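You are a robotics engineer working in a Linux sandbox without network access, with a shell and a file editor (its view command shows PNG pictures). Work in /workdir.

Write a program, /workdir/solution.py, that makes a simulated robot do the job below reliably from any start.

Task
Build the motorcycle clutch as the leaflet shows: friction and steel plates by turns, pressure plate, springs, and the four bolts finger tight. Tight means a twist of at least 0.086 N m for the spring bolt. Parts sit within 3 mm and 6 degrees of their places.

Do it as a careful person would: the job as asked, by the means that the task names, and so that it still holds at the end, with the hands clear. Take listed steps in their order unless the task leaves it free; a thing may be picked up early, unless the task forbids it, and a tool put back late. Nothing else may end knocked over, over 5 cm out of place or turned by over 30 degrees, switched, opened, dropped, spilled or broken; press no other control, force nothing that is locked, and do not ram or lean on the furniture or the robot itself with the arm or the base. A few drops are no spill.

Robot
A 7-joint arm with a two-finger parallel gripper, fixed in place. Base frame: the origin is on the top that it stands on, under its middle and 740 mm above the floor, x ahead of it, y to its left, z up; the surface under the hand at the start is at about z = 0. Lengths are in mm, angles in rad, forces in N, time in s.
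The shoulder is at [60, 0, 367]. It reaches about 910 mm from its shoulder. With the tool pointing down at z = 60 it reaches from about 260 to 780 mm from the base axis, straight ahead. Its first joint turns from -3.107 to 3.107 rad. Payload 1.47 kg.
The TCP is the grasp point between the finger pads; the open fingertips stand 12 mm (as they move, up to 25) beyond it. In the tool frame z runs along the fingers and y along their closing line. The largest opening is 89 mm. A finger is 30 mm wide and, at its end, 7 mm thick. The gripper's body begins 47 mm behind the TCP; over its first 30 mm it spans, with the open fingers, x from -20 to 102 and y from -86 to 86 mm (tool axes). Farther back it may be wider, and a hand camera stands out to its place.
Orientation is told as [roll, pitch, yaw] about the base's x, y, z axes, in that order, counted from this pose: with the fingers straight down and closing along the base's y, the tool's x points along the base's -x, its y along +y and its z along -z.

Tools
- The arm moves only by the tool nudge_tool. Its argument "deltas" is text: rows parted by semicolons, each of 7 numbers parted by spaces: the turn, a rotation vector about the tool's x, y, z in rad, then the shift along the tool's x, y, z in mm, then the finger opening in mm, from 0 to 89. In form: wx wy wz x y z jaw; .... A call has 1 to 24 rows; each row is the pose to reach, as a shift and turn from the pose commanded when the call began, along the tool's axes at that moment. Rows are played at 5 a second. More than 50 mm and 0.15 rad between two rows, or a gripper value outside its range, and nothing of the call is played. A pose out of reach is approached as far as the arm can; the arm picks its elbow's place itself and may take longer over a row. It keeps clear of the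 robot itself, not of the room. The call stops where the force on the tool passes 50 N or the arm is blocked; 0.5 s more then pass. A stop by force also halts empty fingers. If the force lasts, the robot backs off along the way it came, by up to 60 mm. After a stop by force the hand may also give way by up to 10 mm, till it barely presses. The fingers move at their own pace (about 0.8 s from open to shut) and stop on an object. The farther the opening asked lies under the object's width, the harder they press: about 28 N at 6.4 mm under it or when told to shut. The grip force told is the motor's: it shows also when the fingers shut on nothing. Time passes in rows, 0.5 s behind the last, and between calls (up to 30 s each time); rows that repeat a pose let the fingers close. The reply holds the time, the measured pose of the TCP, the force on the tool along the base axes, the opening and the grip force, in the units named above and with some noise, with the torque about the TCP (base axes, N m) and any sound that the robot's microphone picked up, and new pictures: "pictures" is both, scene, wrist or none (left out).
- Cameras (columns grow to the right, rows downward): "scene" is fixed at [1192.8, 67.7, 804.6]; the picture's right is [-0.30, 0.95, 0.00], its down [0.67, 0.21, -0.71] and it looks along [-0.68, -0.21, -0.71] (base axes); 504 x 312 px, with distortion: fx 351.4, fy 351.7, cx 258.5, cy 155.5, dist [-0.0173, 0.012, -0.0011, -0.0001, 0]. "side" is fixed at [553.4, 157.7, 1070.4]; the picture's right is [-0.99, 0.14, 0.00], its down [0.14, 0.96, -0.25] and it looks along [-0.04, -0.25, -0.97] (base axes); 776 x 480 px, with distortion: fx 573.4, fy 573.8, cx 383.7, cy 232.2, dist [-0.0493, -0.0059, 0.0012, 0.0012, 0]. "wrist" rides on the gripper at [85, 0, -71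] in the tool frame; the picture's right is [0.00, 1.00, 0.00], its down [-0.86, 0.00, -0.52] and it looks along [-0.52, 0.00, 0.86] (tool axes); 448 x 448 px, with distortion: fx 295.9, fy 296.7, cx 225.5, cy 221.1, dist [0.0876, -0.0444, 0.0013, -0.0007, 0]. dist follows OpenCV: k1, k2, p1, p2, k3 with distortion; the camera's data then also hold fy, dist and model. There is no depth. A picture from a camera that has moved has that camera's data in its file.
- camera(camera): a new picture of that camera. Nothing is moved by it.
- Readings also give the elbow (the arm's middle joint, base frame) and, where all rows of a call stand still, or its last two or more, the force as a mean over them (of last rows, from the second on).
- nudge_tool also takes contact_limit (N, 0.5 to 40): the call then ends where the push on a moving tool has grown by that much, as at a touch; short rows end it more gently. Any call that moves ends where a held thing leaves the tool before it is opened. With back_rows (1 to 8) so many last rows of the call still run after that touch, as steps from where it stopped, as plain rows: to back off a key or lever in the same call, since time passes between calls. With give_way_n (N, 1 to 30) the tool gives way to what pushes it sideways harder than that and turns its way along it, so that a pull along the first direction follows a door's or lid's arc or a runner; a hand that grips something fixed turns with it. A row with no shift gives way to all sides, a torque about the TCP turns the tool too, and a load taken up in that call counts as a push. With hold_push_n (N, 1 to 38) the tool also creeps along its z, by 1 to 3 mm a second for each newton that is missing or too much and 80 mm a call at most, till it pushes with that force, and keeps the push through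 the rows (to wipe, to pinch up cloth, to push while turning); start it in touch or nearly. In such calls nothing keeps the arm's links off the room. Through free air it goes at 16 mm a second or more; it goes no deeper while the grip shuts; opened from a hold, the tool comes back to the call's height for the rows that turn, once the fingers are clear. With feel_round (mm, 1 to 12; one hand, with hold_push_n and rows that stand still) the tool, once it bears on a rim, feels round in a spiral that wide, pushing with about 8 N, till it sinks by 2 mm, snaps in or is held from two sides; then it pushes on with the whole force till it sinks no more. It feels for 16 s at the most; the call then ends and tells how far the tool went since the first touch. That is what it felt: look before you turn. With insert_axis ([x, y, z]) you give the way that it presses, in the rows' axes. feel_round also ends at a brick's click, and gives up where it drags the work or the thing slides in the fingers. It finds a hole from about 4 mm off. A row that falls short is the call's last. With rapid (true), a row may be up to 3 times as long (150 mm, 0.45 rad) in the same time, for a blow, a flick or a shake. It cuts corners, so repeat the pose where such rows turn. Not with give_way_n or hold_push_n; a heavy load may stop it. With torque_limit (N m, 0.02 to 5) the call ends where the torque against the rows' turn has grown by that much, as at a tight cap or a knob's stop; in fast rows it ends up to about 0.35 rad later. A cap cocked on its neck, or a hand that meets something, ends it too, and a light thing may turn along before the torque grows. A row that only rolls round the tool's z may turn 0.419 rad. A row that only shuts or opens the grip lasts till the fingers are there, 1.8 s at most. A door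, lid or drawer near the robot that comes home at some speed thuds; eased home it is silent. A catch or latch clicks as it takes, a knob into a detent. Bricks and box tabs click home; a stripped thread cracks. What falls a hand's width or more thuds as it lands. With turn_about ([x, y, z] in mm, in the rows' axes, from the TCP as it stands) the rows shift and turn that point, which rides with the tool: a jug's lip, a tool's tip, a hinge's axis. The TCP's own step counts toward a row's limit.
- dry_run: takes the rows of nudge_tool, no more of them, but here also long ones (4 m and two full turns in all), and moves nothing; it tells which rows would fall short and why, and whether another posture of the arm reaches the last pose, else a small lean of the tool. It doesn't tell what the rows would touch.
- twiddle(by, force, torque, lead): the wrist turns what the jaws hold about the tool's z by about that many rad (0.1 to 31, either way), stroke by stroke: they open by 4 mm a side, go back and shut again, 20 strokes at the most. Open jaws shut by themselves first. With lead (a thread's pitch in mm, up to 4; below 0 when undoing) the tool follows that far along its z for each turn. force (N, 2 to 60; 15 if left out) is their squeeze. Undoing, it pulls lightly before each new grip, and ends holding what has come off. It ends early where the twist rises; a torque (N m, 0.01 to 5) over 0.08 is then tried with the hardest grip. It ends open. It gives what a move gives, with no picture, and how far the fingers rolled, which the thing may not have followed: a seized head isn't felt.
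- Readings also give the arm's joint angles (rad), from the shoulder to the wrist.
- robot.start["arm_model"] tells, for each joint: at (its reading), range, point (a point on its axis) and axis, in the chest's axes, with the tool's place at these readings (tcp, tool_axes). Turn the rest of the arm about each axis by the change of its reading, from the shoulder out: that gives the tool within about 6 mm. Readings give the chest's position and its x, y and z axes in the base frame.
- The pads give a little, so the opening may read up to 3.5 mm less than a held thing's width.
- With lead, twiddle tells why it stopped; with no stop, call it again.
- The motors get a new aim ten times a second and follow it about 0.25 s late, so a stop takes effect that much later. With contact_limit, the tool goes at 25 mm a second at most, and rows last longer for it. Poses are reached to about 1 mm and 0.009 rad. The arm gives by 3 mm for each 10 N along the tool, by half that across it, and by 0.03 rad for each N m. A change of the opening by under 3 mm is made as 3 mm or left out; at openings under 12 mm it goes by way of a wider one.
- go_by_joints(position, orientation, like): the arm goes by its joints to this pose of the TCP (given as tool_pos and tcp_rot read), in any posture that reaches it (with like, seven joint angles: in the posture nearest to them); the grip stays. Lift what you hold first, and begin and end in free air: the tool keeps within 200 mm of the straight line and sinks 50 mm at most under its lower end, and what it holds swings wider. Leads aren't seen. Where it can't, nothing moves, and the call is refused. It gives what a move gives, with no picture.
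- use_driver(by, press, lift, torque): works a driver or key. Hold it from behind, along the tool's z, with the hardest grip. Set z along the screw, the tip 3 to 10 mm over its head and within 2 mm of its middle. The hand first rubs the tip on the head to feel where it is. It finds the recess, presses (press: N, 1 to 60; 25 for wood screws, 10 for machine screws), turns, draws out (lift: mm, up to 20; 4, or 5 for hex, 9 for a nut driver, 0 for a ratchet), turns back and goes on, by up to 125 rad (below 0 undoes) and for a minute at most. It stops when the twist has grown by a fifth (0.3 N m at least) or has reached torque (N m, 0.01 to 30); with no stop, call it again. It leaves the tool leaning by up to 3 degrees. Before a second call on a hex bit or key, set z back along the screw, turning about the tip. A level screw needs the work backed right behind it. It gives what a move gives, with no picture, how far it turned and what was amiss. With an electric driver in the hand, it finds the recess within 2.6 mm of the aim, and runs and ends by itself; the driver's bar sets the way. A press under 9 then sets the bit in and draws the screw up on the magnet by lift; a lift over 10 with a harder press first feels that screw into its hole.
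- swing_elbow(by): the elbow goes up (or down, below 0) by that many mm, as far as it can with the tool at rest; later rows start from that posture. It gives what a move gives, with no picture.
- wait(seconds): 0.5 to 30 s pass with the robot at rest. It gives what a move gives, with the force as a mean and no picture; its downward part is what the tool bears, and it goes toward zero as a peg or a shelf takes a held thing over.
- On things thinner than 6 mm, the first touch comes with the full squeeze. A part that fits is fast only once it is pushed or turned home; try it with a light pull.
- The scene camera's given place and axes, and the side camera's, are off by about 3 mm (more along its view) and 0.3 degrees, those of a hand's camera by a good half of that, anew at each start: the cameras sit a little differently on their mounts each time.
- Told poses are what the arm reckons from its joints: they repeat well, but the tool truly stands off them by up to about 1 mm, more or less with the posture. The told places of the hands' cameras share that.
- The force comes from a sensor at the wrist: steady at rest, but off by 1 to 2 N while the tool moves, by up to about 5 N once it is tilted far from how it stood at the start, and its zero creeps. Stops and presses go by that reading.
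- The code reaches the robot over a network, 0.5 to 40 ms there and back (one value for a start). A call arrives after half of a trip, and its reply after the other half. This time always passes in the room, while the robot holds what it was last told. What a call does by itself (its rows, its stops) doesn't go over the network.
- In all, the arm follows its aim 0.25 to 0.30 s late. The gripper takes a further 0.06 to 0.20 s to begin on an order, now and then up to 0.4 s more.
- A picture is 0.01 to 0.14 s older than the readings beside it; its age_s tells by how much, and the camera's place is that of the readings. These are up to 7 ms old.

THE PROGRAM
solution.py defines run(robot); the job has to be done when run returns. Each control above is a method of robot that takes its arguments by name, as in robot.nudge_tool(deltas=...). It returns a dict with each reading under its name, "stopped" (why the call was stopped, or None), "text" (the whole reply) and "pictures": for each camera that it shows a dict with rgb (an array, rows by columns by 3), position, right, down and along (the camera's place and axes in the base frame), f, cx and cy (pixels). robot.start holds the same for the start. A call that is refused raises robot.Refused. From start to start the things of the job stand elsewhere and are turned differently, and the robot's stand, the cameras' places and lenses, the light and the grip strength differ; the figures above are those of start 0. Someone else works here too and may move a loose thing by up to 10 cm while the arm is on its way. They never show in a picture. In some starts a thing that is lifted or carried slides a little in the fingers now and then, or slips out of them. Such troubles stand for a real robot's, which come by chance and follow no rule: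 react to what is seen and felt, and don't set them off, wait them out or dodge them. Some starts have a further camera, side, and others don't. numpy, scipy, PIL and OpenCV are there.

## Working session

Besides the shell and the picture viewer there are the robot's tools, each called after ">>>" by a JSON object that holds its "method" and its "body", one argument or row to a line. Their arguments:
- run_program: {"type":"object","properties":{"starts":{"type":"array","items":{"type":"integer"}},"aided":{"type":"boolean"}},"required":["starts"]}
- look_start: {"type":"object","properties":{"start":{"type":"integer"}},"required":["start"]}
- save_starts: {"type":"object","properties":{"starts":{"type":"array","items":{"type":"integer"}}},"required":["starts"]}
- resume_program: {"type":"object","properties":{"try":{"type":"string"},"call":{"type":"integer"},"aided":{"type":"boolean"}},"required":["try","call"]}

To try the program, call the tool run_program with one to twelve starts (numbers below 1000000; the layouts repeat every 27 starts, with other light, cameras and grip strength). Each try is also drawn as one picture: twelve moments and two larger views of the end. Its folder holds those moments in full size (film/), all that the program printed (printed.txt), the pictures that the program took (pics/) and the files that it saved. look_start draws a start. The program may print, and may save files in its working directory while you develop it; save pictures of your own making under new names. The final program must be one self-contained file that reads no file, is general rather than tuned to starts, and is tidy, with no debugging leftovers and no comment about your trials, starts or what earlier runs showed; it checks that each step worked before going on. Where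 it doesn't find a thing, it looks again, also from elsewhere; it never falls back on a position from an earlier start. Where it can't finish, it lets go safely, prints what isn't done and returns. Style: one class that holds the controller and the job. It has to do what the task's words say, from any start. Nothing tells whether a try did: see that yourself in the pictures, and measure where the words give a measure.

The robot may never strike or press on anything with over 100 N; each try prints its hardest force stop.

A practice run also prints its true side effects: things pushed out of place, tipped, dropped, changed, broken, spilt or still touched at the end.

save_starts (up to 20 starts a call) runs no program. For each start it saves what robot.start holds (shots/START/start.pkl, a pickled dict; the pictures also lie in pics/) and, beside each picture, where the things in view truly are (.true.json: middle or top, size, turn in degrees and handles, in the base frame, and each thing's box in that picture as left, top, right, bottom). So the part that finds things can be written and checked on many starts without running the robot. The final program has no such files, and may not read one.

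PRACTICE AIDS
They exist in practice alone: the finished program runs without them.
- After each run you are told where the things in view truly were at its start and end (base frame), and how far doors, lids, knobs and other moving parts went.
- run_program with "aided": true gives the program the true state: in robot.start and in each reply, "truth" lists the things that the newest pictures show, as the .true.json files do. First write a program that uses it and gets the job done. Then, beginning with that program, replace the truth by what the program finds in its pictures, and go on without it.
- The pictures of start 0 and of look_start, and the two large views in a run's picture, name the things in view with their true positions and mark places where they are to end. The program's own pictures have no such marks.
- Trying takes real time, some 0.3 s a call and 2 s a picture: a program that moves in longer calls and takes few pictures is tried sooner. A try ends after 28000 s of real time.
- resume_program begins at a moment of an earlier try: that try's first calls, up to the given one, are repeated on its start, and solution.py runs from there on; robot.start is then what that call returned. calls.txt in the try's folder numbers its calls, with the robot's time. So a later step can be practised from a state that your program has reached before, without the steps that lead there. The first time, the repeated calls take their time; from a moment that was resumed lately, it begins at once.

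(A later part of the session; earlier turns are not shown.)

```bash
cd /workdir; wc -l src/*.py; cat src/a_geometry.py src/b_vision.py
```

```text
  300 src/a_geometry.py
  227 src/b_vision.py
  164 src/c_detect.py
   86 src/d_plan.py
  808 src/e_job.py
 1585 total
"""Builds a motorcycle clutch: plates by turns, pressure plate, springs and bolts.

Lengths are in mm and angles in rad. A pose is a 4 x 4 matrix. A thing has a kind and a
pose; its kind gives the edges by which it is seen and the solids that the hand avoids.
"""
from functools import lru_cache, partial
from itertools import product
from types import SimpleNamespace as Record

import cv2
import numpy as np
from numpy import pi
from numpy.linalg import inv, norm
from scipy import fft
from scipy.spatial.transform import Rotation

X, Y, Z = np.eye(3)


# ---------------------------------------------------------------- geometry

def frame(shift=(0, 0, 0), turn=(0, 0, 0)):
    pose = np.eye(4)
    pose[:3, :3] = cv2.Rodrigues(np.array(turn, float))[0]
    pose[:3, 3] = shift
    return pose


def spin(turn):
    return frame(turn=turn)


def carry(pose, points):
    return np.asarray(points, float) @ pose[:3, :3].T + pose[:3, 3]


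def offset(start, end):
    """Shift and turn from one pose to another, along the axes of the first."""
    step = inv(start) @ end
    return np.r_[step[:3, 3], Rotation.from_matrix(step[:3, :3]).as_rotvec()]


def moved(pose, step):
    return pose @ frame(step[:3], step[3:])


def tilt(pose):
    """Angle between a pose's z and the vertical, whichever end is up."""
    return np.arccos(min(1.0, abs(pose[2, 2])))


def place_of(part):
    return part.pose[:3, 3]


def leaning(lean, way):
    """A pose whose z leans by an angle towards a heading."""
    return spin(Z * way) @ spin(Y * lean)


def heading(vector):
    return np.arctan2(vector[1], vector[0])


def tube(inner, outer, low, high, x=0, y=0):
    return [x, y, 0, 0, inner or -1e3, outer, low, high]


def box(x0, x1, y0, y1, low, high):
    return [(x0 + x1) / 2, (y0 + y1) / 2, abs(x1 - x0) / 2, abs(y1 - y0) / 2, -1e3, 0, low, high]


def distance(points, thing):
    """Signed distance of each point from a thing's solids."""
    local = carry(inv(thing.pose), points)[..., None, :]
    x, y, half_x, half_y, inner, outer, low, high = thing.kind.solids.T

    def join(a, b):
        return np.hypot(np.maximum(a, 0), np.maximum(b, 0)) + np.minimum(np.maximum(a, b), 0)

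    radius = join(abs(local[..., 0] - x) - half_x, abs(local[..., 1] - y) - half_y)
    return join(np.maximum(radius - outer, inner - radius),
                np.maximum(local[..., 2] - high, low - local[..., 2])).min(-1)


# An edge is a row of points, each with its direction and a flag: seen only as an outline.

def arc(radius, z, count, span=(0, 2 * pi), x=0, outline=0):
    a = span[0] + (span[1] - span[0]) * (np.arange(count) + 0.5) / count
    return np.c_[x + radius * np.cos(a), radius * np.sin(a), 0 * a + z,
                 -np.sin(a), np.cos(a), 0 * a, 0 * a + outline]


def line(start, end, count, outline=0):
    way = np.subtract(end, start)
    points = start + (np.arange(count)[:, None] + 0.5) / count * way
    return np.c_[points, np.tile([*way / norm(way), outline], (count, 1))]


def around(count, *edges, first=0):
    edges = np.vstack(edges)
    turns = [spin(Z * (first + 2 * pi * k / count)) for k in range(count)]
    return np.vstack([np.c_[carry(t, edges[:, :3]), carry(t, edges[:, 3:6]), edges[:, 6]]
                      for t in turns])


def both_sides(start, end, count):
    edge = line(start, end, count)
    return np.vstack([edge, edge * [1, -1, 1, 1, -1, 1, 1]])


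def kind(name, solids, *edges, order=1, layer='colour'):
    """A kind of thing; order is the number of turns about its z in which it looks the same."""
    solids = np.array(solids, float)
    reach = solids[:, 2:4] + solids[:, 5:6]
    low = np.c_[solids[:, :2] - reach, solids[:, 6]].min(0)
    high = np.c_[solids[:, :2] + reach, solids[:, 7]].max(0)
    return Record(name=name, solids=solids, middle=(low + high) / 2, half=(high - low) / 2,
                  edges=np.vstack(edges) if edges else None, order=order, layer=layer)


def thing(of_kind, pose):
    return Record(kind=of_kind, pose=pose, quality=0.0)


def gaps(points, things):
    """Each point's distance from the nearest of the things; exact up to 20 mm."""
    least = np.full(points.shape[:-1], 20.0)
    for other in things:
        near = (abs(carry(inv(other.pose), points) - other.kind.middle) < other.kind.half + 20).all(-1)
        if near.any():
            least[near] = np.minimum(least[near], distance(points[near], other))
    return least


# ---------------------------------------------------------------- the parts

BOARD, POST_TOP = 6, 97
BOLT_LEAN = 1.94  # a loose bolt lies on its flange and its head, with the thread pointing a little up
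POSTS = [27 * np.array([np.cos(a), np.sin(a), 0]) for a in pi / 4 + pi / 2 * np.arange(4)]

BASKET = kind(
    'basket',
    [box(-70, 70, -70, 70, 0, 8), tube(0, 75, 0, 38), tube(57.5, 63.6, 0, 73.7), tube(0, 41, 0, 70)]
    + [tube(0, 5.2, 0, POST_TOP, *post[:2]) for post in POSTS],
    around(8, arc(63.6, 73.7, 6, (0.19, 0.6)), arc(60, 73.7, 6, (0.19, 0.6)),
           both_sides([60, 10.1, 73.7], [62, 10.1, 73.7], 1)),
    around(4, arc(3, POST_TOP + 0.2, 10, x=27), first=pi / 4),
    around(6, line([9.1, -4.2, 71.3], [9.1, 4.2, 71.3], 4)), order=2)
FRICTION = kind(
    'friction plate', [tube(44.4, 56.3, -1.5, 1.5)],
    around(24, *(arc(radius, 1.5, 2, (0.05, 0.21)) for radius in (44.6, 56)),
           both_sides([49, 0.9, 1.5], [52, 0.9, 1.5], 1)),
    around(8, line([62.7, -5, 1.2], [62.7, 5, 1.2], 3),
           both_sides([57.5, 6, 1.2], [62, 6, 1.2], 3)), order=8)
STEEL = kind(
    'steel plate', [tube(42.5, 56.3, -1, 1)],
    arc(56.3, 1, 64),
    around(8, arc(42.5, 1, 6, (0.14, 0.645)), line([39.2, -2.7, 1], [39.2, 2.7, 1], 3),
           both_sides([39.7, 3.5, 1], [41.7, 3.5, 1], 2)), order=8)
PRESSURE = kind(
    'pressure plate', [tube(0, 55.95, -9.1, -2.1), tube(0, 52.95, -4, 0), tube(0, 9.8, 0, 14.1)],
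    arc(53, 0, 40), arc(56, -2.1, 40), arc(56, -9.1, 40), arc(9.8, 14.1, 16), arc(5.8, 14.1, 16),
    around(4, arc(5.6, 0, 16, x=27), first=pi / 4), order=4)
SPRING = kind(
    'spring', [tube(0, 8.1, -10.5, 10.5)],
    around(36, line([8.1, 0, -9.5], [8.1, 0, 9.5], 6, outline=1)),
    arc(7.8, 10.4, 24, outline=1), arc(7.8, -10.4, 24, outline=1), layer='blue')
BOLT = kind(
    'bolt', [tube(0, 2.8, -10.6, 0), tube(0, 9.4, 0, 2), tube(0, 6, 2, 11)],
    around(6, line([6, -3, 11], [6, 3, 11], 3), line([6, 3.5, 3], [6, 3.5, 10], 3)),
    arc(9.4, 2, 24), arc(9.4, 0, 24, outline=1), arc(2.8, -10.6, 8, outline=1),
    around(12, line([2.8, 0, -10], [2.8, 0, -1], 4, outline=1)), order=6)
STAND = kind('stand', [box(-160, 140, -125, 205, 70, 100), tube(0, 75, 100, 430, x=60),
                       tube(0, 45, 100, 900, -100, 170)])
GROUND = kind('bench and boards', [box(-900, 900, -900, 900, -40, 0), box(-100, 100, 122, 210, 0, BOARD),
                                   box(108, 417, -90, 210, 0, BOARD), box(-417, -108, -90, 210, 0, BOARD)])
RACKS = kind('rails, bar and pegs',
             [box(x - 60, x + 60, y - 3, y + 3, 0, 16) for x in (-340, -185, 185, 340) for y in (-50, 10, 110, 170)]
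             + [box(-100, 100, 175, 210, 0, 14)] + [tube(0, 3.5, 0, 16, x, 144) for x in (-75, -25, 25, 75)])
WALL = kind('wall and what stands along it',
            [box(-900, 900, -900, -460, 0, 1200), box(-900, 900, -460, -290, 0, 280)])
LEAFLET = kind('leaflet', [box(-240, 240, -220, 12 - 0.4 * z, z, z + 40) for z in range(0, 280, 40)])
RINGS, SMALL = (FRICTION, STEEL), (SPRING, BOLT)
PLATES = (FRICTION, STEEL, PRESSURE)


# ---------------------------------------------------------------- the hand

CAMERA = np.array([85, 0, -71])
GAZE = np.array([-0.519, 0, 0.855])


def fingertip(opening):
    """How far the fingertips stand beyond the TCP."""
    return np.interp(opening, [0, 12, 30, 50, 70, 89], [24.3, 25.1, 25, 22.8, 18.8, 12.2])


def finger_boxes(opening):
    tip, gap = fingertip(opening), opening / 2
    return [(-half, half, side * (gap + inner), side * (gap + outer), tip - back, tip - front)
            for half, inner, outer, back, front in
            [(15, 0, 7, 13, 0), (15, 0, 12.5, 38, 13), (15, 2, 24, 58, 38), (7, 12, 44, 90, 48)]
            for side in (1, -1)]


@lru_cache(None)
def hand_points(opening):
    """Points on the surface of the fingers, the gripper's body, its camera and the wrist."""
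    body = [(-24, 32, -54, 54, -150, -45), (30, 85, -6, 6, -128, -88),
            (76, 112, -15, 15, -100, -64), (-39, 39, -39, 39, -290, -120)]
    points = []
    for limits, pitch in zip(finger_boxes(opening) + body, [4, 4, 7, 7, 11, 11, 15, 15, 15, 20, 12, 30]):
        axes = [np.linspace(a, b, int(abs(b - a) / pitch) + 2) for a, b in np.reshape(limits, (3, 2))]
        points += [p for p in product(*axes) if any(v in (a[0], a[-1]) for v, a in zip(p, axes))]
    return np.array(points)


def outline(opening, held=None):
    """The hand's points, with those of the part that it holds."""
    points = hand_points(round(opening))
    return np.vstack([points, carry(held.pose, held.kind.edges[::3, :3])]) if held else points


def grasp_pose(point, closing, up, lean, shift, depth, opening):
    """The hand with a point between its pads: depth from their tips and shift from their middle."""
    pose = frame(point)
    pose[:3, :3] = np.c_[np.cross(up, closing), closing, -up]
    return pose @ spin(lean) @ frame([-shift, 0, depth - fingertip(opening)])


def view_pose(target, range_, yaw, lean):
    """The hand with its camera aimed at a target; at a lean of 0.55 it looks straight down."""
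    pose = spin(Z * yaw) @ spin(Y * (lean + pi))
    return frame(target - carry(pose, CAMERA + GAZE * range_)) @ pose


# ---------------------------------------------------------------- the arm

def make_arm(start):
    model, chest = start['arm_model'], np.array(start['chest position'], float)
    left, _, right = np.linalg.svd(np.transpose(model['tool_axes']))
    tool = frame(model['tcp'] + chest)
    tool[:3, :3] = left @ right
    axes = np.array(model['axis'])
    return Record(at=np.array(model['at']), points=model['point'] + chest, tool=tool,
                  axes=axes / norm(axes, axis=1, keepdims=True), limits=np.transpose(model['range']))


def arm_pose(arm, angles):
    """The hand's pose, and each joint's place and axis."""
    pose, points, axes = np.eye(4), [], []
    for point, axis, change in zip(arm.points, arm.axes, angles - arm.at):
        points.append(carry(pose, point))
        axes.append(pose[:3, :3] @ axis)
        step = spin(axis * change)
        step[:3, 3] = point - step[:3, :3] @ point
        pose = pose @ step
    return pose @ arm.tool, np.array(points), np.array(axes)


def arm_angles(arm, goal):
    """Joint angles for a pose, elbow up and as near to a plane as can be; None if out of reach."""
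    wrist = goal[:3, 3] - goal[:3, 2] * 247 - arm.points[0]
    if norm(wrist) > 725:
        return None
    rest = np.array([heading(wrist), 0.3, 0, 2, 0, 0.8, heading(wrist) - heading(goal[:3, 1]) - pi / 2])
    low, high = arm.limits + [[0.08], [-0.08]]
    low[3], low[6], high[6] = 0.55, -np.inf, np.inf
    angles = rest
    for pull in (3e-3, 1e-6):
        pulls = pull * np.array([0.5, 0, 1, 0, 0.5, 0, 0])
        for _ in range(25):
            pose, points, axes = arm_pose(arm, angles)
            error = np.r_[(goal - pose)[:3, 3] / 300, cv2.Rodrigues(goal[:3, :3] @ pose[:3, :3].T)[0].ravel()]
            slopes = np.c_[np.cross(axes, pose[:3, 3] - points) / 300, axes]
            stiff = 1e-3 + 10 * ((angles <= low) | (angles >= high))
            step = np.linalg.solve(slopes @ slopes.T + np.diag(pulls + stiff),
                                   slopes @ error + pulls * (rest - angles))
            angles = np.clip(angles + step * min(1, 0.4 / abs(step).max()), low, high)
            if abs(step).max() < 3e-3:
                break
    angles[6] = (angles[6] + pi) % (2 * pi) - pi
    return angles if norm(error) < 3e-3 and all(abs(angles[[1, 2, 4, 6]]) < [1.55, 0.6, 2, 2.95]) else None


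def joint_ways(start, end):
    """Ways between two postures as lists of stops: straight, arched, and with the arm drawn up high."""
    middle = (start + end) / 2
    high = [np.r_[angles[0], 0, 0, 1.8, 0, 1.1, angles[6]] for angles in (start, middle, end)]
    arched = [Record(cost=10 * lift, stops=[middle - lift * np.eye(7)[1], end]) for lift in (0.15, 0.3, 0.5)]
    return [Record(cost=0, stops=[end]), *arched,
            Record(cost=12, stops=[high[1], end]), Record(cost=15, stops=[high[0], high[2], end])]


def arm_strain(angles):
    """A cost for postures that are twisted or near a joint's limit."""
    excess = [abs(angles[2]) - 0.2, abs(angles[4]) / 2 - 0.4, abs(angles[6]) - 2.4,
              0.9 - angles[3], 3 * (angles[3] - 2.9), 2 * (-1.35 - angles[5])]
    return 8 * np.maximum(excess, 0).sum()


# ---------------------------------------------------------------- pictures

FAINT = 4.0
MOUNT_SLACK = np.array([1.1, 1.1, 2.5, 0.0018, 0.0018, 0.0018])


def project(view, points):
    local = (np.asarray(points, float) - view.pose[:3, 3]) @ view.pose[:3, :3]
    depth = np.maximum(local[..., 2], 1)
    x, y = np.clip(local[..., 0] / depth, -1.2, 1.2), np.clip(local[..., 1] / depth, -1.2, 1.2)
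    k1, k2, p1, p2, k3 = view.lens
    r2 = x * x + y * y
    gain = 1 + r2 * (k1 + r2 * (k2 + r2 * k3))
    return np.stack([x * gain + 2 * p1 * x * y + p2 * (r2 + 2 * x * x),
                     y * gain + 2 * p2 * x * y + p1 * (r2 + 2 * y * y)], -1) * view.focal + view.centre


def sample(image, pixels):
    flat = np.float32(pixels).reshape(-1, pixels.shape[-2], 2)
    values = cv2.remap(image, flat, None, cv2.INTER_LINEAR)
    return values.reshape(pixels.shape[:-1] + image.shape[2:])


def blur(image, width):
    return cv2.GaussianBlur(image, (0, 0), width)


def disc(radius):
    return cv2.getStructuringElement(cv2.MORPH_ELLIPSE, (2 * radius + 1,) * 2)


def unit_slopes(image):
    """Each channel's slopes, scaled so that together they are near 1 on any clear edge."""
    slopes = np.array([cv2.Sobel(image, -1, *order, scale=1 / 8).reshape(*image.shape[:2], -1)
                       for order in ((1, 0), (0, 1))])
    return slopes / np.sqrt((slopes ** 2).sum((0, 3), keepdims=True) + FAINT ** 2)


def edge_field(image):
    """Each pixel's edge direction as a doubled angle."""
    dx, dy = unit_slopes(image)
    return blur(np.dstack([(dx * dx - dy * dy).sum(2), 2 * (dx * dy).sum(2)]), 1.0)


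def make_view(picture, hand, opening, mount, white):
    """A picture with its camera, and with a mask of what the fingers leave in sight."""
    left, _, right = np.linalg.svd(np.c_[picture['right'], picture['down'], picture['along']])
    told = frame(picture['position'])
    told[:3, :3] = left @ right
    rgb = blur(np.float32(picture['rgb'] / white), 0.7)
    blueness = np.sqrt(rgb[..., 2]) - np.sqrt(rgb[..., 1])
    blueness = blur(cv2.morphologyEx(np.clip(blueness, -0.7, 2.6), cv2.MORPH_CLOSE, disc(4)), 0.7)
    blue = np.clip((rgb[..., 2] / (rgb[..., 1] + 5) - 1.35) * 4, 0, 1)
    hue = np.log(rgb + 8) @ np.float32([[-4, 3.3], [8, 0], [-4, -3.3]]) - np.float32([0, 0.33])
    dark = np.clip((125 - rgb.mean(2)) / 50, 0, 1) * np.exp(-(hue ** 2).sum(2))
    wood = np.float32((rgb[..., 0] > rgb[..., 1]) & (rgb[..., 1] > 1.28 * rgb[..., 2]))
    warm = np.float32(rgb[..., 0] > 1.22 * rgb[..., 2])
    view = Record(told=told, pose=moved(told, mount), hand=hand, rgb=rgb,
                  focal=np.array([picture['f'], picture.get('fy', picture['f'])]),
                  centre=np.array([picture['cx'], picture['cy']]),
                  lens=picture.get('dist', np.zeros(5)),
                  tints={'spring': blue, 'bolt': dark, 'wood': wood, 'friction plate': warm,
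                         'steel plate': 1 - warm, 'pressure plate': 1 - warm},
                  layers={'colour': np.sqrt(rgb) @ np.float32([[8, 36, 0], [8, -36, 16], [8, 0, -16]]),
                          'blue': 25 * blueness})
    view.fields = {name: edge_field(image) for name, image in view.layers.items()}
    free = np.ones(rgb.shape[:2], np.uint8)
    for limits in finger_boxes(opening):
        corners = project(view, carry(hand, list(product(*np.reshape(limits, (3, 2))))))
        cv2.fillConvexPoly(free, cv2.convexHull(np.int32(corners.round())), 0)
    view.free = np.float32(cv2.erode(free, disc(3), borderValue=0))
    return view


def hidden(view, points, others):
    """Which points lie behind other things."""
    rays = points[:, None] + towards(view, points)[:, None] * np.arange(3, 140, 3.0)[:, None]
    return gaps(rays, others).min(1) < 0


def in_sight(view, points, others=()):
    return (sample(view.free, project(view, points)) > 0.99) & ~hidden(view, points, others)


def towards(view, points):
    way = view.pose[:3, 3] - points
    return way / norm(way, axis=-1, keepdims=True)


def visible_edges(part, view, others):
    edges = part.kind.edges
    points = carry(part.pose, edges[:, :3])
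    steps = np.array([-9, -6, -4, -2.5, -1.2, 1.2, 2.5, 4, 6, 9, 12, 16])
    inside = distance(points[:, None] + towards(view, points)[:, None] * steps[:, None], part) < -0.12
    covered = (inside & ((steps > 0) | (edges[:, 6:] > 0))).any(1)
    return edges[~covered & in_sight(view, points, others)]


def edge_pixels(view, pose, edges):
    """Where edge points fall in a picture, and the normals there, for one pose or a stack."""
    turn, shift = np.swapaxes(pose[..., :3, :3], -1, -2), pose[..., None, :3, 3]
    pixels = project(view, edges[:, :3] @ turn + shift)
    along = project(view, (edges[:, :3] + 0.2 * edges[:, 3:6]) @ turn + shift) - pixels
    return pixels, along[..., ::-1] * [1, -1] / (norm(along, axis=-1, keepdims=True) + 1e-9)


def agreement(field, pixels, normals):
    x, y = normals[..., 0], normals[..., 1]
    values = sample(field, pixels)
    return values[..., 0] * (x * x - y * y) + values[..., 1] * 2 * x * y


def nearest_edges(image, pixels, normals, reach):
    """Looks along each normal for an edge; gives its place and a weight."""
    steps = np.arange(-reach - 1, reach + 1.01, 0.5)
    across = pixels[:, None] + normals[:, None] * steps[:, None]
    along = (normals[:, ::-1] * [1, -1])[:, None]
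    profile = sum(sample(image, across + k * along) for k in (-1, 0, 1)) / 3
    profile = profile.reshape(len(pixels), len(steps), -1)
    slope, steps = norm(profile[:, 2:] - profile[:, :-2], axis=2), steps[2:-2]
    before, at, after = slope[:, :-2], slope[:, 1:-1], slope[:, 2:]
    peaks = (at >= before) * (at > after) * at
    best = np.arange(len(pixels)), np.argmax(peaks * np.exp(-(steps / reach) ** 2), axis=1)
    between = 0.25 * (before - after)[best] / np.minimum((before - 2 * at + after)[best], -1e-6)
    shift = steps[best[1]] + np.clip(between, -0.5, 0.5)
    return pixels + normals * shift[:, None], np.clip((peaks[best] - 2) / 8, 0, 1)


def sightings(part, views, others):
    """The views that show a part, each with the edges in sight; a plate seen edge on does not count."""
    found = [(view, visible_edges(part, view, others)) for view in views
             if part.kind not in PLATES or abs(towards(view, place_of(part)) @ part.pose[:3, 2]) > 0.33]
    return [(view, edges) for view, edges in found if len(edges) >= 10]


def quality(part, seen, poses):
    """How well the pictures bear out each pose: 0 for clutter, near 1 for a clear match."""
    total = sum(agreement(view.fields[part.kind.layer], *edge_pixels(view, poses, edges)).sum(-1)
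                for view, edges in seen)
    return total / (sum(len(edges) for _, edges in seen) + 30)


def solve(misfit, values, scale, rounds):
    """Robust least squares, with a unit spring that draws each value to zero."""
    unit = np.eye(len(values))
    for _ in range(rounds):
        errors = misfit(values)
        slopes = np.array([misfit(values + 1e-3 * axis) - errors for axis in unit]) * 1e3
        weighted = slopes / (1 + (errors / scale) ** 2)
        values = values - np.linalg.solve(weighted @ slopes.T + unit, weighted @ errors + values)
    return values


def match_edges(part, seen, reach):
    matches = []
    for view, edges in seen:
        pixels, normals = edge_pixels(view, part.pose, edges)
        targets, weights = nearest_edges(view.layers[part.kind.layer], pixels, normals, reach)
        matches.append((view, edges[:, :3], targets, normals * weights[:, None]))
    return matches


def edge_errors(pose, matches):
    return np.concatenate([((project(view, carry(pose, points)) - targets) * normals).sum(1)
                           for view, points, targets, normals in matches])


def refine(part, views, slack, others=()):
    """Fits a pose to the edges near it; slack is the doubt in each of its shifts and turns."""
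    start, step = part.pose, np.zeros(6)
    seen = sightings(part, views, others)
    part = thing(part.kind, start)
    for reach in (3, 2, 1.5, 1.5) if seen else ():
        matches = match_edges(part, seen, reach)
        step = solve(lambda v: edge_errors(moved(start, v * slack), matches), step, 0.6, 3)
        part.pose = moved(start, step * slack)
    part.quality = quality(part, seen, part.pose)
    return part


def search(part, views, slack, others=(), count=400):
    """The pose within about slack of the given one that the pictures bear out best."""
    seen, chance = sightings(part, views, others), np.random.default_rng(0)
    if not seen:
        return thing(part.kind, part.pose)
    steps = np.zeros((1, 6))
    for spread in (1, 0.4, 0.2, 0.1):
        noise = chance.uniform(-spread, spread, (count, 6)) * slack
        steps = np.vstack([steps, steps[np.arange(count) % len(steps)] + noise])
        poses = np.tile(np.eye(4), (len(steps), 1, 1))
        poses[:, :3, :3], poses[:, :3, 3] = Rotation.from_rotvec(steps[:, 3:]).as_matrix(), steps[:, :3]
        scores = quality(part, seen, part.pose @ poses)
        best = np.argsort(-scores)[:12]
        steps = steps[best]
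    found = thing(part.kind, moved(part.pose, steps[0]))
    found.quality = scores[best[0]]
    return found


def track(part, view, slack, others=()):
    """Follows a part that is most likely where it was, but may have moved by up to slack."""
    close = np.array([0.7, 0.7, 0.7, 0.012, 0.012, 0.02])
    still, shifted = (refine(guess, [view], close, others)
                      for guess in (part, search(part, [view], slack, others)))
    found = shifted if shifted.quality > still.quality + 0.06 else still
    if part.kind in SMALL:
        found.pose = at_range_of(part.pose, found.pose, towards(view, place_of(part)))
    return found


def at_range_of(known, seen, sight):
    """A pose as seen, moved to a known one's range: one view tells little about that."""
    return frame(sight * (sight @ (known - seen)[:3, 3])) @ seen


def is_borne_out(part, views, others):
    """Whether every view that shows a part's place has the part's edges and its colour there."""
    face = arc(50, 0, 48) if part.kind in PLATES else 0.8 * part.kind.edges
    points, verdicts = carry(part.pose, face[:, :3]), []
    for view, edges in sightings(part, views, others):
        seen = in_sight(view, points, others)
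        if seen.mean() > 0.15:
            share = sample(view.tints[part.kind.name], project(view, points))[seen].mean()
            verdicts.append(share > 0.3 and quality(part, [(view, edges)], part.pose) > 0.14)
    return any(verdicts) and all(verdicts)
```

```bash
cd /workdir; cat src/c_detect.py src/d_plan.py
```

```text
# ---------------------------------------------------------------- finding things

ATTITUDES = [leaning(lean, 2 * pi * k / count) for lean, count in
             ((0, 1), (0.2, 6), (0.4, 12), (0.57, 16), (0.72, 20), (0.87, 22), (1.02, 24)) for k in range(count)]
LYING = np.array([2, 2, 2, 0.03, 0.03, 0.03])


def from_above(view, z, pitch, spread=1.0):
    """A grid of points on the plane at height z, and the pixel that shows each."""
    eye, gaze = view.pose[:3, 3], view.pose[:3, 2]
    depth = min((z - eye[2]) / min(gaze[2], -0.3), 700)
    count = fft.next_fast_len(int(2 * depth * spread / pitch))
    steps = pitch * (np.arange(count) - count / 2)
    x, y = np.meshgrid(*((eye + gaze * depth)[:2, None] + steps))
    grid = np.dstack([x, y, 0 * x + z])
    return grid, project(view, grid)


def peaks(view, score, grid, least, radius, others):
    """The cells with the best few tops of a score that no other thing hides."""
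    cells = np.argwhere((score > least) & (score >= cv2.dilate(score, np.ones((2 * radius + 1,) * 2))))
    cells = cells[np.argsort(-score[tuple(cells.T)])]
    return [tuple(cell) for cell in cells[~hidden(view, grid[tuple(cells.T)], others)][:8]]


def round_spots(view, z, shapes, others=(), askew=False):
    """Poses of what looks round at about that height; a shape is a circle's radius or a band's two."""
    attitudes, pitch, spread, least = (ATTITUDES, 2, 0.5, 0.33) if askew else (ATTITUDES[:1], 1.5, 1, 0.45)
    attitudes = [pose for pose in attitudes if pose[:3, 2] @ view.pose[:3, 2] < -0.35]
    grid, pixels = from_above(view, z, pitch, spread)
    dx, dy = unit_slopes(blur(sample(view.layers['colour'], pixels), 1)) * sample(view.free, pixels)[..., None]
    spectrum = fft.fft2(dx + 1j * dy, axes=(0, 1))
    steps, sight = fft.fftfreq(len(grid)) * len(grid) * pitch, grid.mean((0, 1)) - view.pose[:3, 3]
    rays = sight + np.dstack(np.meshgrid(steps, steps, 0))
    scores = np.zeros((len(attitudes), *grid.shape[:2]), np.float32)
    for score, attitude in zip(scores, attitudes):
        axis = attitude[:3, 2]
        span = norm(rays * (sight @ axis / np.minimum(rays @ axis, -1))[..., None] - sight, axis=2)
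        outward = np.exp(1j * np.arctan2(*np.gradient(span)))
        for radii in shapes:
            weight = sum((-1) ** k * np.exp(-((span - radius) / 2) ** 2) for k, radius in enumerate(radii))
            kernel = fft.fft2(np.complex64(weight * outward / abs(weight).sum())).conj()
            score += norm(fft.ifft2(spectrum * kernel[..., None], axes=(0, 1)).real, axis=2)
    poses = []
    for cell in peaks(view, scores.max(0), grid, least, 5 if askew else 14, others):
        aside = np.cross(towards(view, grid[cell]), sight / norm(sight))
        poses.append(frame(grid[cell], aside * askew) @ attitudes[scores[:, cell[0], cell[1]].argmax()])
    return poses


def best_of(parts):
    return max(parts, key=lambda part: part.quality, default=None)


def find_basket(view):
    """The likeliest basket in a picture, taken to stand on the bench."""
    found = []
    for pose in round_spots(view, 72, [[10], [64]]):
        start = search(thing(BASKET, frame(-72 * Z) @ pose), [view], [3, 3, 0, 0, 0, pi / 8])
        found += [refine(thing(BASKET, start.pose @ spin(Z * k * pi / 4)), [view], [2, 2, 0, 0, 0, 0.05])
                  for k in range(4)]
    return best_of(found)


def find_front(view, basket):
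    """The basket's pose, turned so that y points to the bench's front: the boards lie that way."""
    grid = np.array(list(product(range(-400, 401, 10), range(-200, 201, 10), [BOARD])), float)
    expected = (abs(grid[:, 0]) > 115) * (grid[:, 1] > -90) - 2.0 * (grid[:, 1] < -120)
    wood = (view.tints['wood'] - 0.3) * view.free
    return max((basket.pose @ spin(Z * k * pi / 2) for k in range(4)),
               key=lambda pose: sample(wood, project(view, carry(pose, grid))) @ expected)


def find_leaflet(view, bench):
    """The pose of the leaflet's foot: the straight edge behind which all of its paper lies."""
    grid = np.dstack(np.meshgrid(np.arange(-340, 341, 2.0), np.arange(-320, -95, 2.0), 0))
    red, green, blue = np.moveaxis(view.rgb * view.free[..., None], 2, 0)
    white = np.uint8((red > 0.88 * green) & (blue > 0.8 * red) & (blue > 90))
    white = cv2.morphologyEx(sample(white, project(view, carry(bench.pose, grid))), cv2.MORPH_OPEN, disc(2))
    patches = cv2.connectedComponents(white)[1]
    paper, feet = grid[(white > 0) & (np.bincount(patches.ravel())[patches] > 1000)], []
    for turn in (spin(Z * angle) for angle in np.linspace(-0.5, 0.5, 51) if len(paper)):
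        along, out, _ = carry(inv(turn), paper).T
        foot = along[out > out.max() - 8]
        feet.append((len(foot), np.ptp(foot), turn @ frame([(foot.min() + foot.max()) / 2, out.max(), 0])))
    _, length, pose = max(feet, key=lambda foot: foot[0], default=(0, 0, None))
    return bench.pose @ pose if 380 < length < 460 else None


def calibrate(basket, views):
    """Fits the basket and the wrist camera's true mount to views from all round."""
    loose, slack = np.array([6, 6, 10, 0, 0, 0.02]), np.array([6, 6, 0.1, 0, 0, 0.02])
    fits = [refine(search(basket, [view], loose, count=800), [view], loose) for view in views]

    def adopt(values):
        for view in views:
            view.pose = moved(view.told, values[6:] * MOUNT_SLACK)
        return moved(basket.pose, values[:6] * slack)

    values = np.zeros(12)
    for reach, scale in ((2, 4), (2, 0.7), (2, 0.7), (1.5, 0.5), (1.5, 0.5)):
        matches = [match for fit, view in zip(fits, views)
                   for match in match_edges(fit, sightings(fit, [view], ()), reach)]
        values = solve(lambda v: edge_errors(adopt(v), matches), values, scale, 5)
        fits = [thing(BASKET, adopt(values))] * len(views)
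    return refine(fits[0], views, slack), values[6:] * MOUNT_SLACK


def find_plates(views, kinds, z, others):
    """Plates that lie flat at about that height, each as the kind that fits it best."""
    found = []
    for pose in (pose for view in views for pose in round_spots(view, z, [[44], [56]], others)):
        if all(norm(pose[:3, 3] - place_of(part)) > 25 for part in found):
            guesses = [search(thing(of_kind, pose), views, [3, 3, 3, 0.04, 0.04, pi / of_kind.order], others)
                       for of_kind in kinds]
            found.append(best_of(refine(guess, views, LYING, others) for guess in guesses))
    return found


def find_askew(views, of_kind, z, others):
    """Plates of a kind that may lean on something, with their middles at about that height."""
    slack, found = np.array([5, 5, 5, 0.15, 0.15, pi / of_kind.order]), []
    for view in views:
        for pose in round_spots(view, z, [[44, 56] if of_kind in RINGS else [55]], askew=True)[:5]:
            sight = towards(view, pose[:3, 3])
            part = best_of(search(thing(of_kind, frame(sight * step) @ pose), views, slack, others, 200)
                           for step in range(-24, 25, 8))
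            part = search(part, views, slack * [0.6, 0.6, 0.6, 0.5, 0.5, 1], others)
            found.append(refine(part, views, LYING, others))
    return found


def tinted_spots(view, of_kind, z, others):
    """Middles of small blots in a spring's or a bolt's colour."""
    grid, pixels = from_above(view, z, 1.0)
    tint = sample(view.tints[of_kind.name] * view.free, pixels)
    return [grid[cell] for cell in peaks(view, blur(tint, 5) - blur(tint, 12), grid, 0.17, 8, others)]


def fit_small(of_kind, spot, views, others):
    """The spring or bolt near a spot: standing, leaning or lying."""
    if of_kind is SPRING:
        attitudes = [(0, 0), *product([0.6], np.arange(4) / 2), *product([pi / 2], np.arange(6) / 6)]
    else:
        attitudes = [(0, 0), (pi, 0), *product([0.5], np.arange(6) / 3), *product([BOLT_LEAN], np.arange(12) / 6)]
    slack = np.array([6, 6, 6, 0.3, 0.3, pi / 6 * (of_kind is BOLT)])
    guesses = [search(thing(of_kind, frame(spot - 2 * Z) @ leaning(lean, pi * way)), views, slack, others, 250)
               for lean, way in attitudes]
    guesses.sort(key=lambda guess: -guess.quality)
    return best_of(refine(search(guess, views, slack / 2, others), views, slack / 2, others)
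                   for guess in guesses[:4])


def find_small(views, kinds, spot, reach, others):
    """Springs or bolts within reach of a spot and at about its height."""
    found = []
    for of_kind, view in product(kinds, views):
        for blot in tinted_spots(view, of_kind, spot[2], others):
            clear = [part for part in found if part.quality > 0.35]
            if norm(blot - spot) < reach and gaps(blot[None], clear)[0] > 3:
                found.append(fit_small(of_kind, blot, views, others))
    return found


# ---------------------------------------------------------------- ways to hold a part

def both_ways(*values):
    return [0, *values, *np.negative(values)]


def grasp(part, cost, point, closing, up, lean, shift, depths, width):
    """One way to take a part; depths are the least and the best depth of the point in the pads."""
    return Record(cost=cost, least=depths[0], depth=depths[1], width=width, opening=width + 6,
                  pose=grasp_pose(carry(part.pose, point), closing, up, lean, shift, depths[1], width))


def ring_grasps(ring):
    """Pinches of the rim, across a tab or a tooth."""
    radius, width = (52.2, 21) if ring.kind is FRICTION else (47.7, 17)
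    up = ring.pose[:3, 2] * np.sign(ring.pose[2, 2])
    leans = list(product(np.arange(-7, 8) / 20, both_ways(0.06, 0.12)))
    if tilt(ring.pose) > 0.15:
        leans += product(both_ways(0.15, 0.3, 0.45), both_ways(0.3, 0.45, 0.6, 0.75, 0.9))
    for k, side, (roll, pitch) in product(range(8), (1, -1), leans):
        way = carry(spin(Z * k * pi / 4), X)
        rise = width / 2 * abs(roll) + 10 * abs(pitch)
        yield grasp(ring, 30 * abs(roll) + 40 * abs(pitch), radius * way, side * ring.pose[:3, :3] @ way, up,
                    [roll, pitch, 0], 0, (rise + 0.5, rise + 4), width)


def boss_grasps(plate):
    """Grips of the pressure plate's boss."""
    for k, pitch in product(range(16), both_ways(0.15, 0.3, 0.45, 0.6, 0.7)):
        shift = -12 * pitch
        height = 1.5 + (15 - abs(shift)) * np.sin(abs(pitch))
        yield grasp(plate, 10 * abs(pitch), height * Z, plate.pose[:3, :3] @ carry(spin(Z * k * pi / 8), Y),
                    plate.pose[:3, 2], Y * pitch, shift, (-1, 0), 22)


def standing_grasps(part):
    """Grips of a spring's upper coils or a bolt's head."""
    axis = part.pose[:3, 2] * np.sign(part.pose[2, 2])
    top = 11 * Z * np.sign(part.pose[2, 2])
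    pitches = both_ways(0.15, 0.3, 0.45) if part.kind is SPRING else both_ways(0.2)
    for k, pitch, shift in product(range(24), pitches, both_ways(6, 11)):
        closing = part.pose[:3, :3] @ carry(spin(Z * k * pi / 12), X)
        cost = 15 * abs(pitch) + abs(shift) / 2
        if part.kind is SPRING:
            yield grasp(part, cost, top, closing, axis, Y * pitch, shift, (5, 10), 17)
        elif k % 2 == 0:
            yield grasp(part, cost + k % 4, top, closing, axis, Y * pitch, shift, (4, 7 - 6 * abs(pitch)), 14)


def lying_grasps(part):
    """Grips across a lying spring's coils, or across the flange of a bolt that lies or is upside down."""
    across = np.cross(part.pose[:3, 2], Z)
    closings = [across, -across] if norm(across) > 0.3 else [carry(spin(Z * k * pi / 4), X) for k in range(8)]
    point, width = (0 * Z, 17) if part.kind is SPRING else (Z, 19)
    for closing, roll, pitch, shift in product(closings, both_ways(0.2), np.arange(-13, 14) / 10, both_ways(5, 9)):
        yield grasp(part, 2 * abs(pitch) + abs(shift) / 9 + 30 * abs(roll), point,
                    closing / norm(closing), Z, [roll, pitch, 0], shift, (1.5, 6), width)


def end_grasps(spring):
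    """Grips of a lying spring by its ends, good only for moving it."""
    for side, pitch, shift in product((1, -1), both_ways(0.2, 0.4), both_ways(4, 8)):
        yield grasp(spring, 8 + 10 * abs(pitch) + abs(shift) / 4, 0 * Z, side * spring.pose[:3, 2], Z,
                    Y * pitch, shift, (1.5, 6), 22)


def grasps(part):
    if part.kind in PLATES:
        return list(ring_grasps(part) if part.kind in RINGS else boss_grasps(part))
    if (abs(part.pose[2, 2]) if part.kind is SPRING else part.pose[2, 2]) > 0.75:
        return list(standing_grasps(part))
    return [*lying_grasps(part), *(end_grasps(part) if part.kind is SPRING else ())]


def cheapest(options, surcharge):
    """The option with the least cost and surcharge; dear ones are not even looked at."""
    best, least = None, np.inf
    for option in sorted(options, key=lambda option: option.cost):
        if option.cost + 1 > least:
            break
        total = option.cost + surcharge(option, least - option.cost)
        if total < least:
            best, least, option.total = option, total, total
    return best
```

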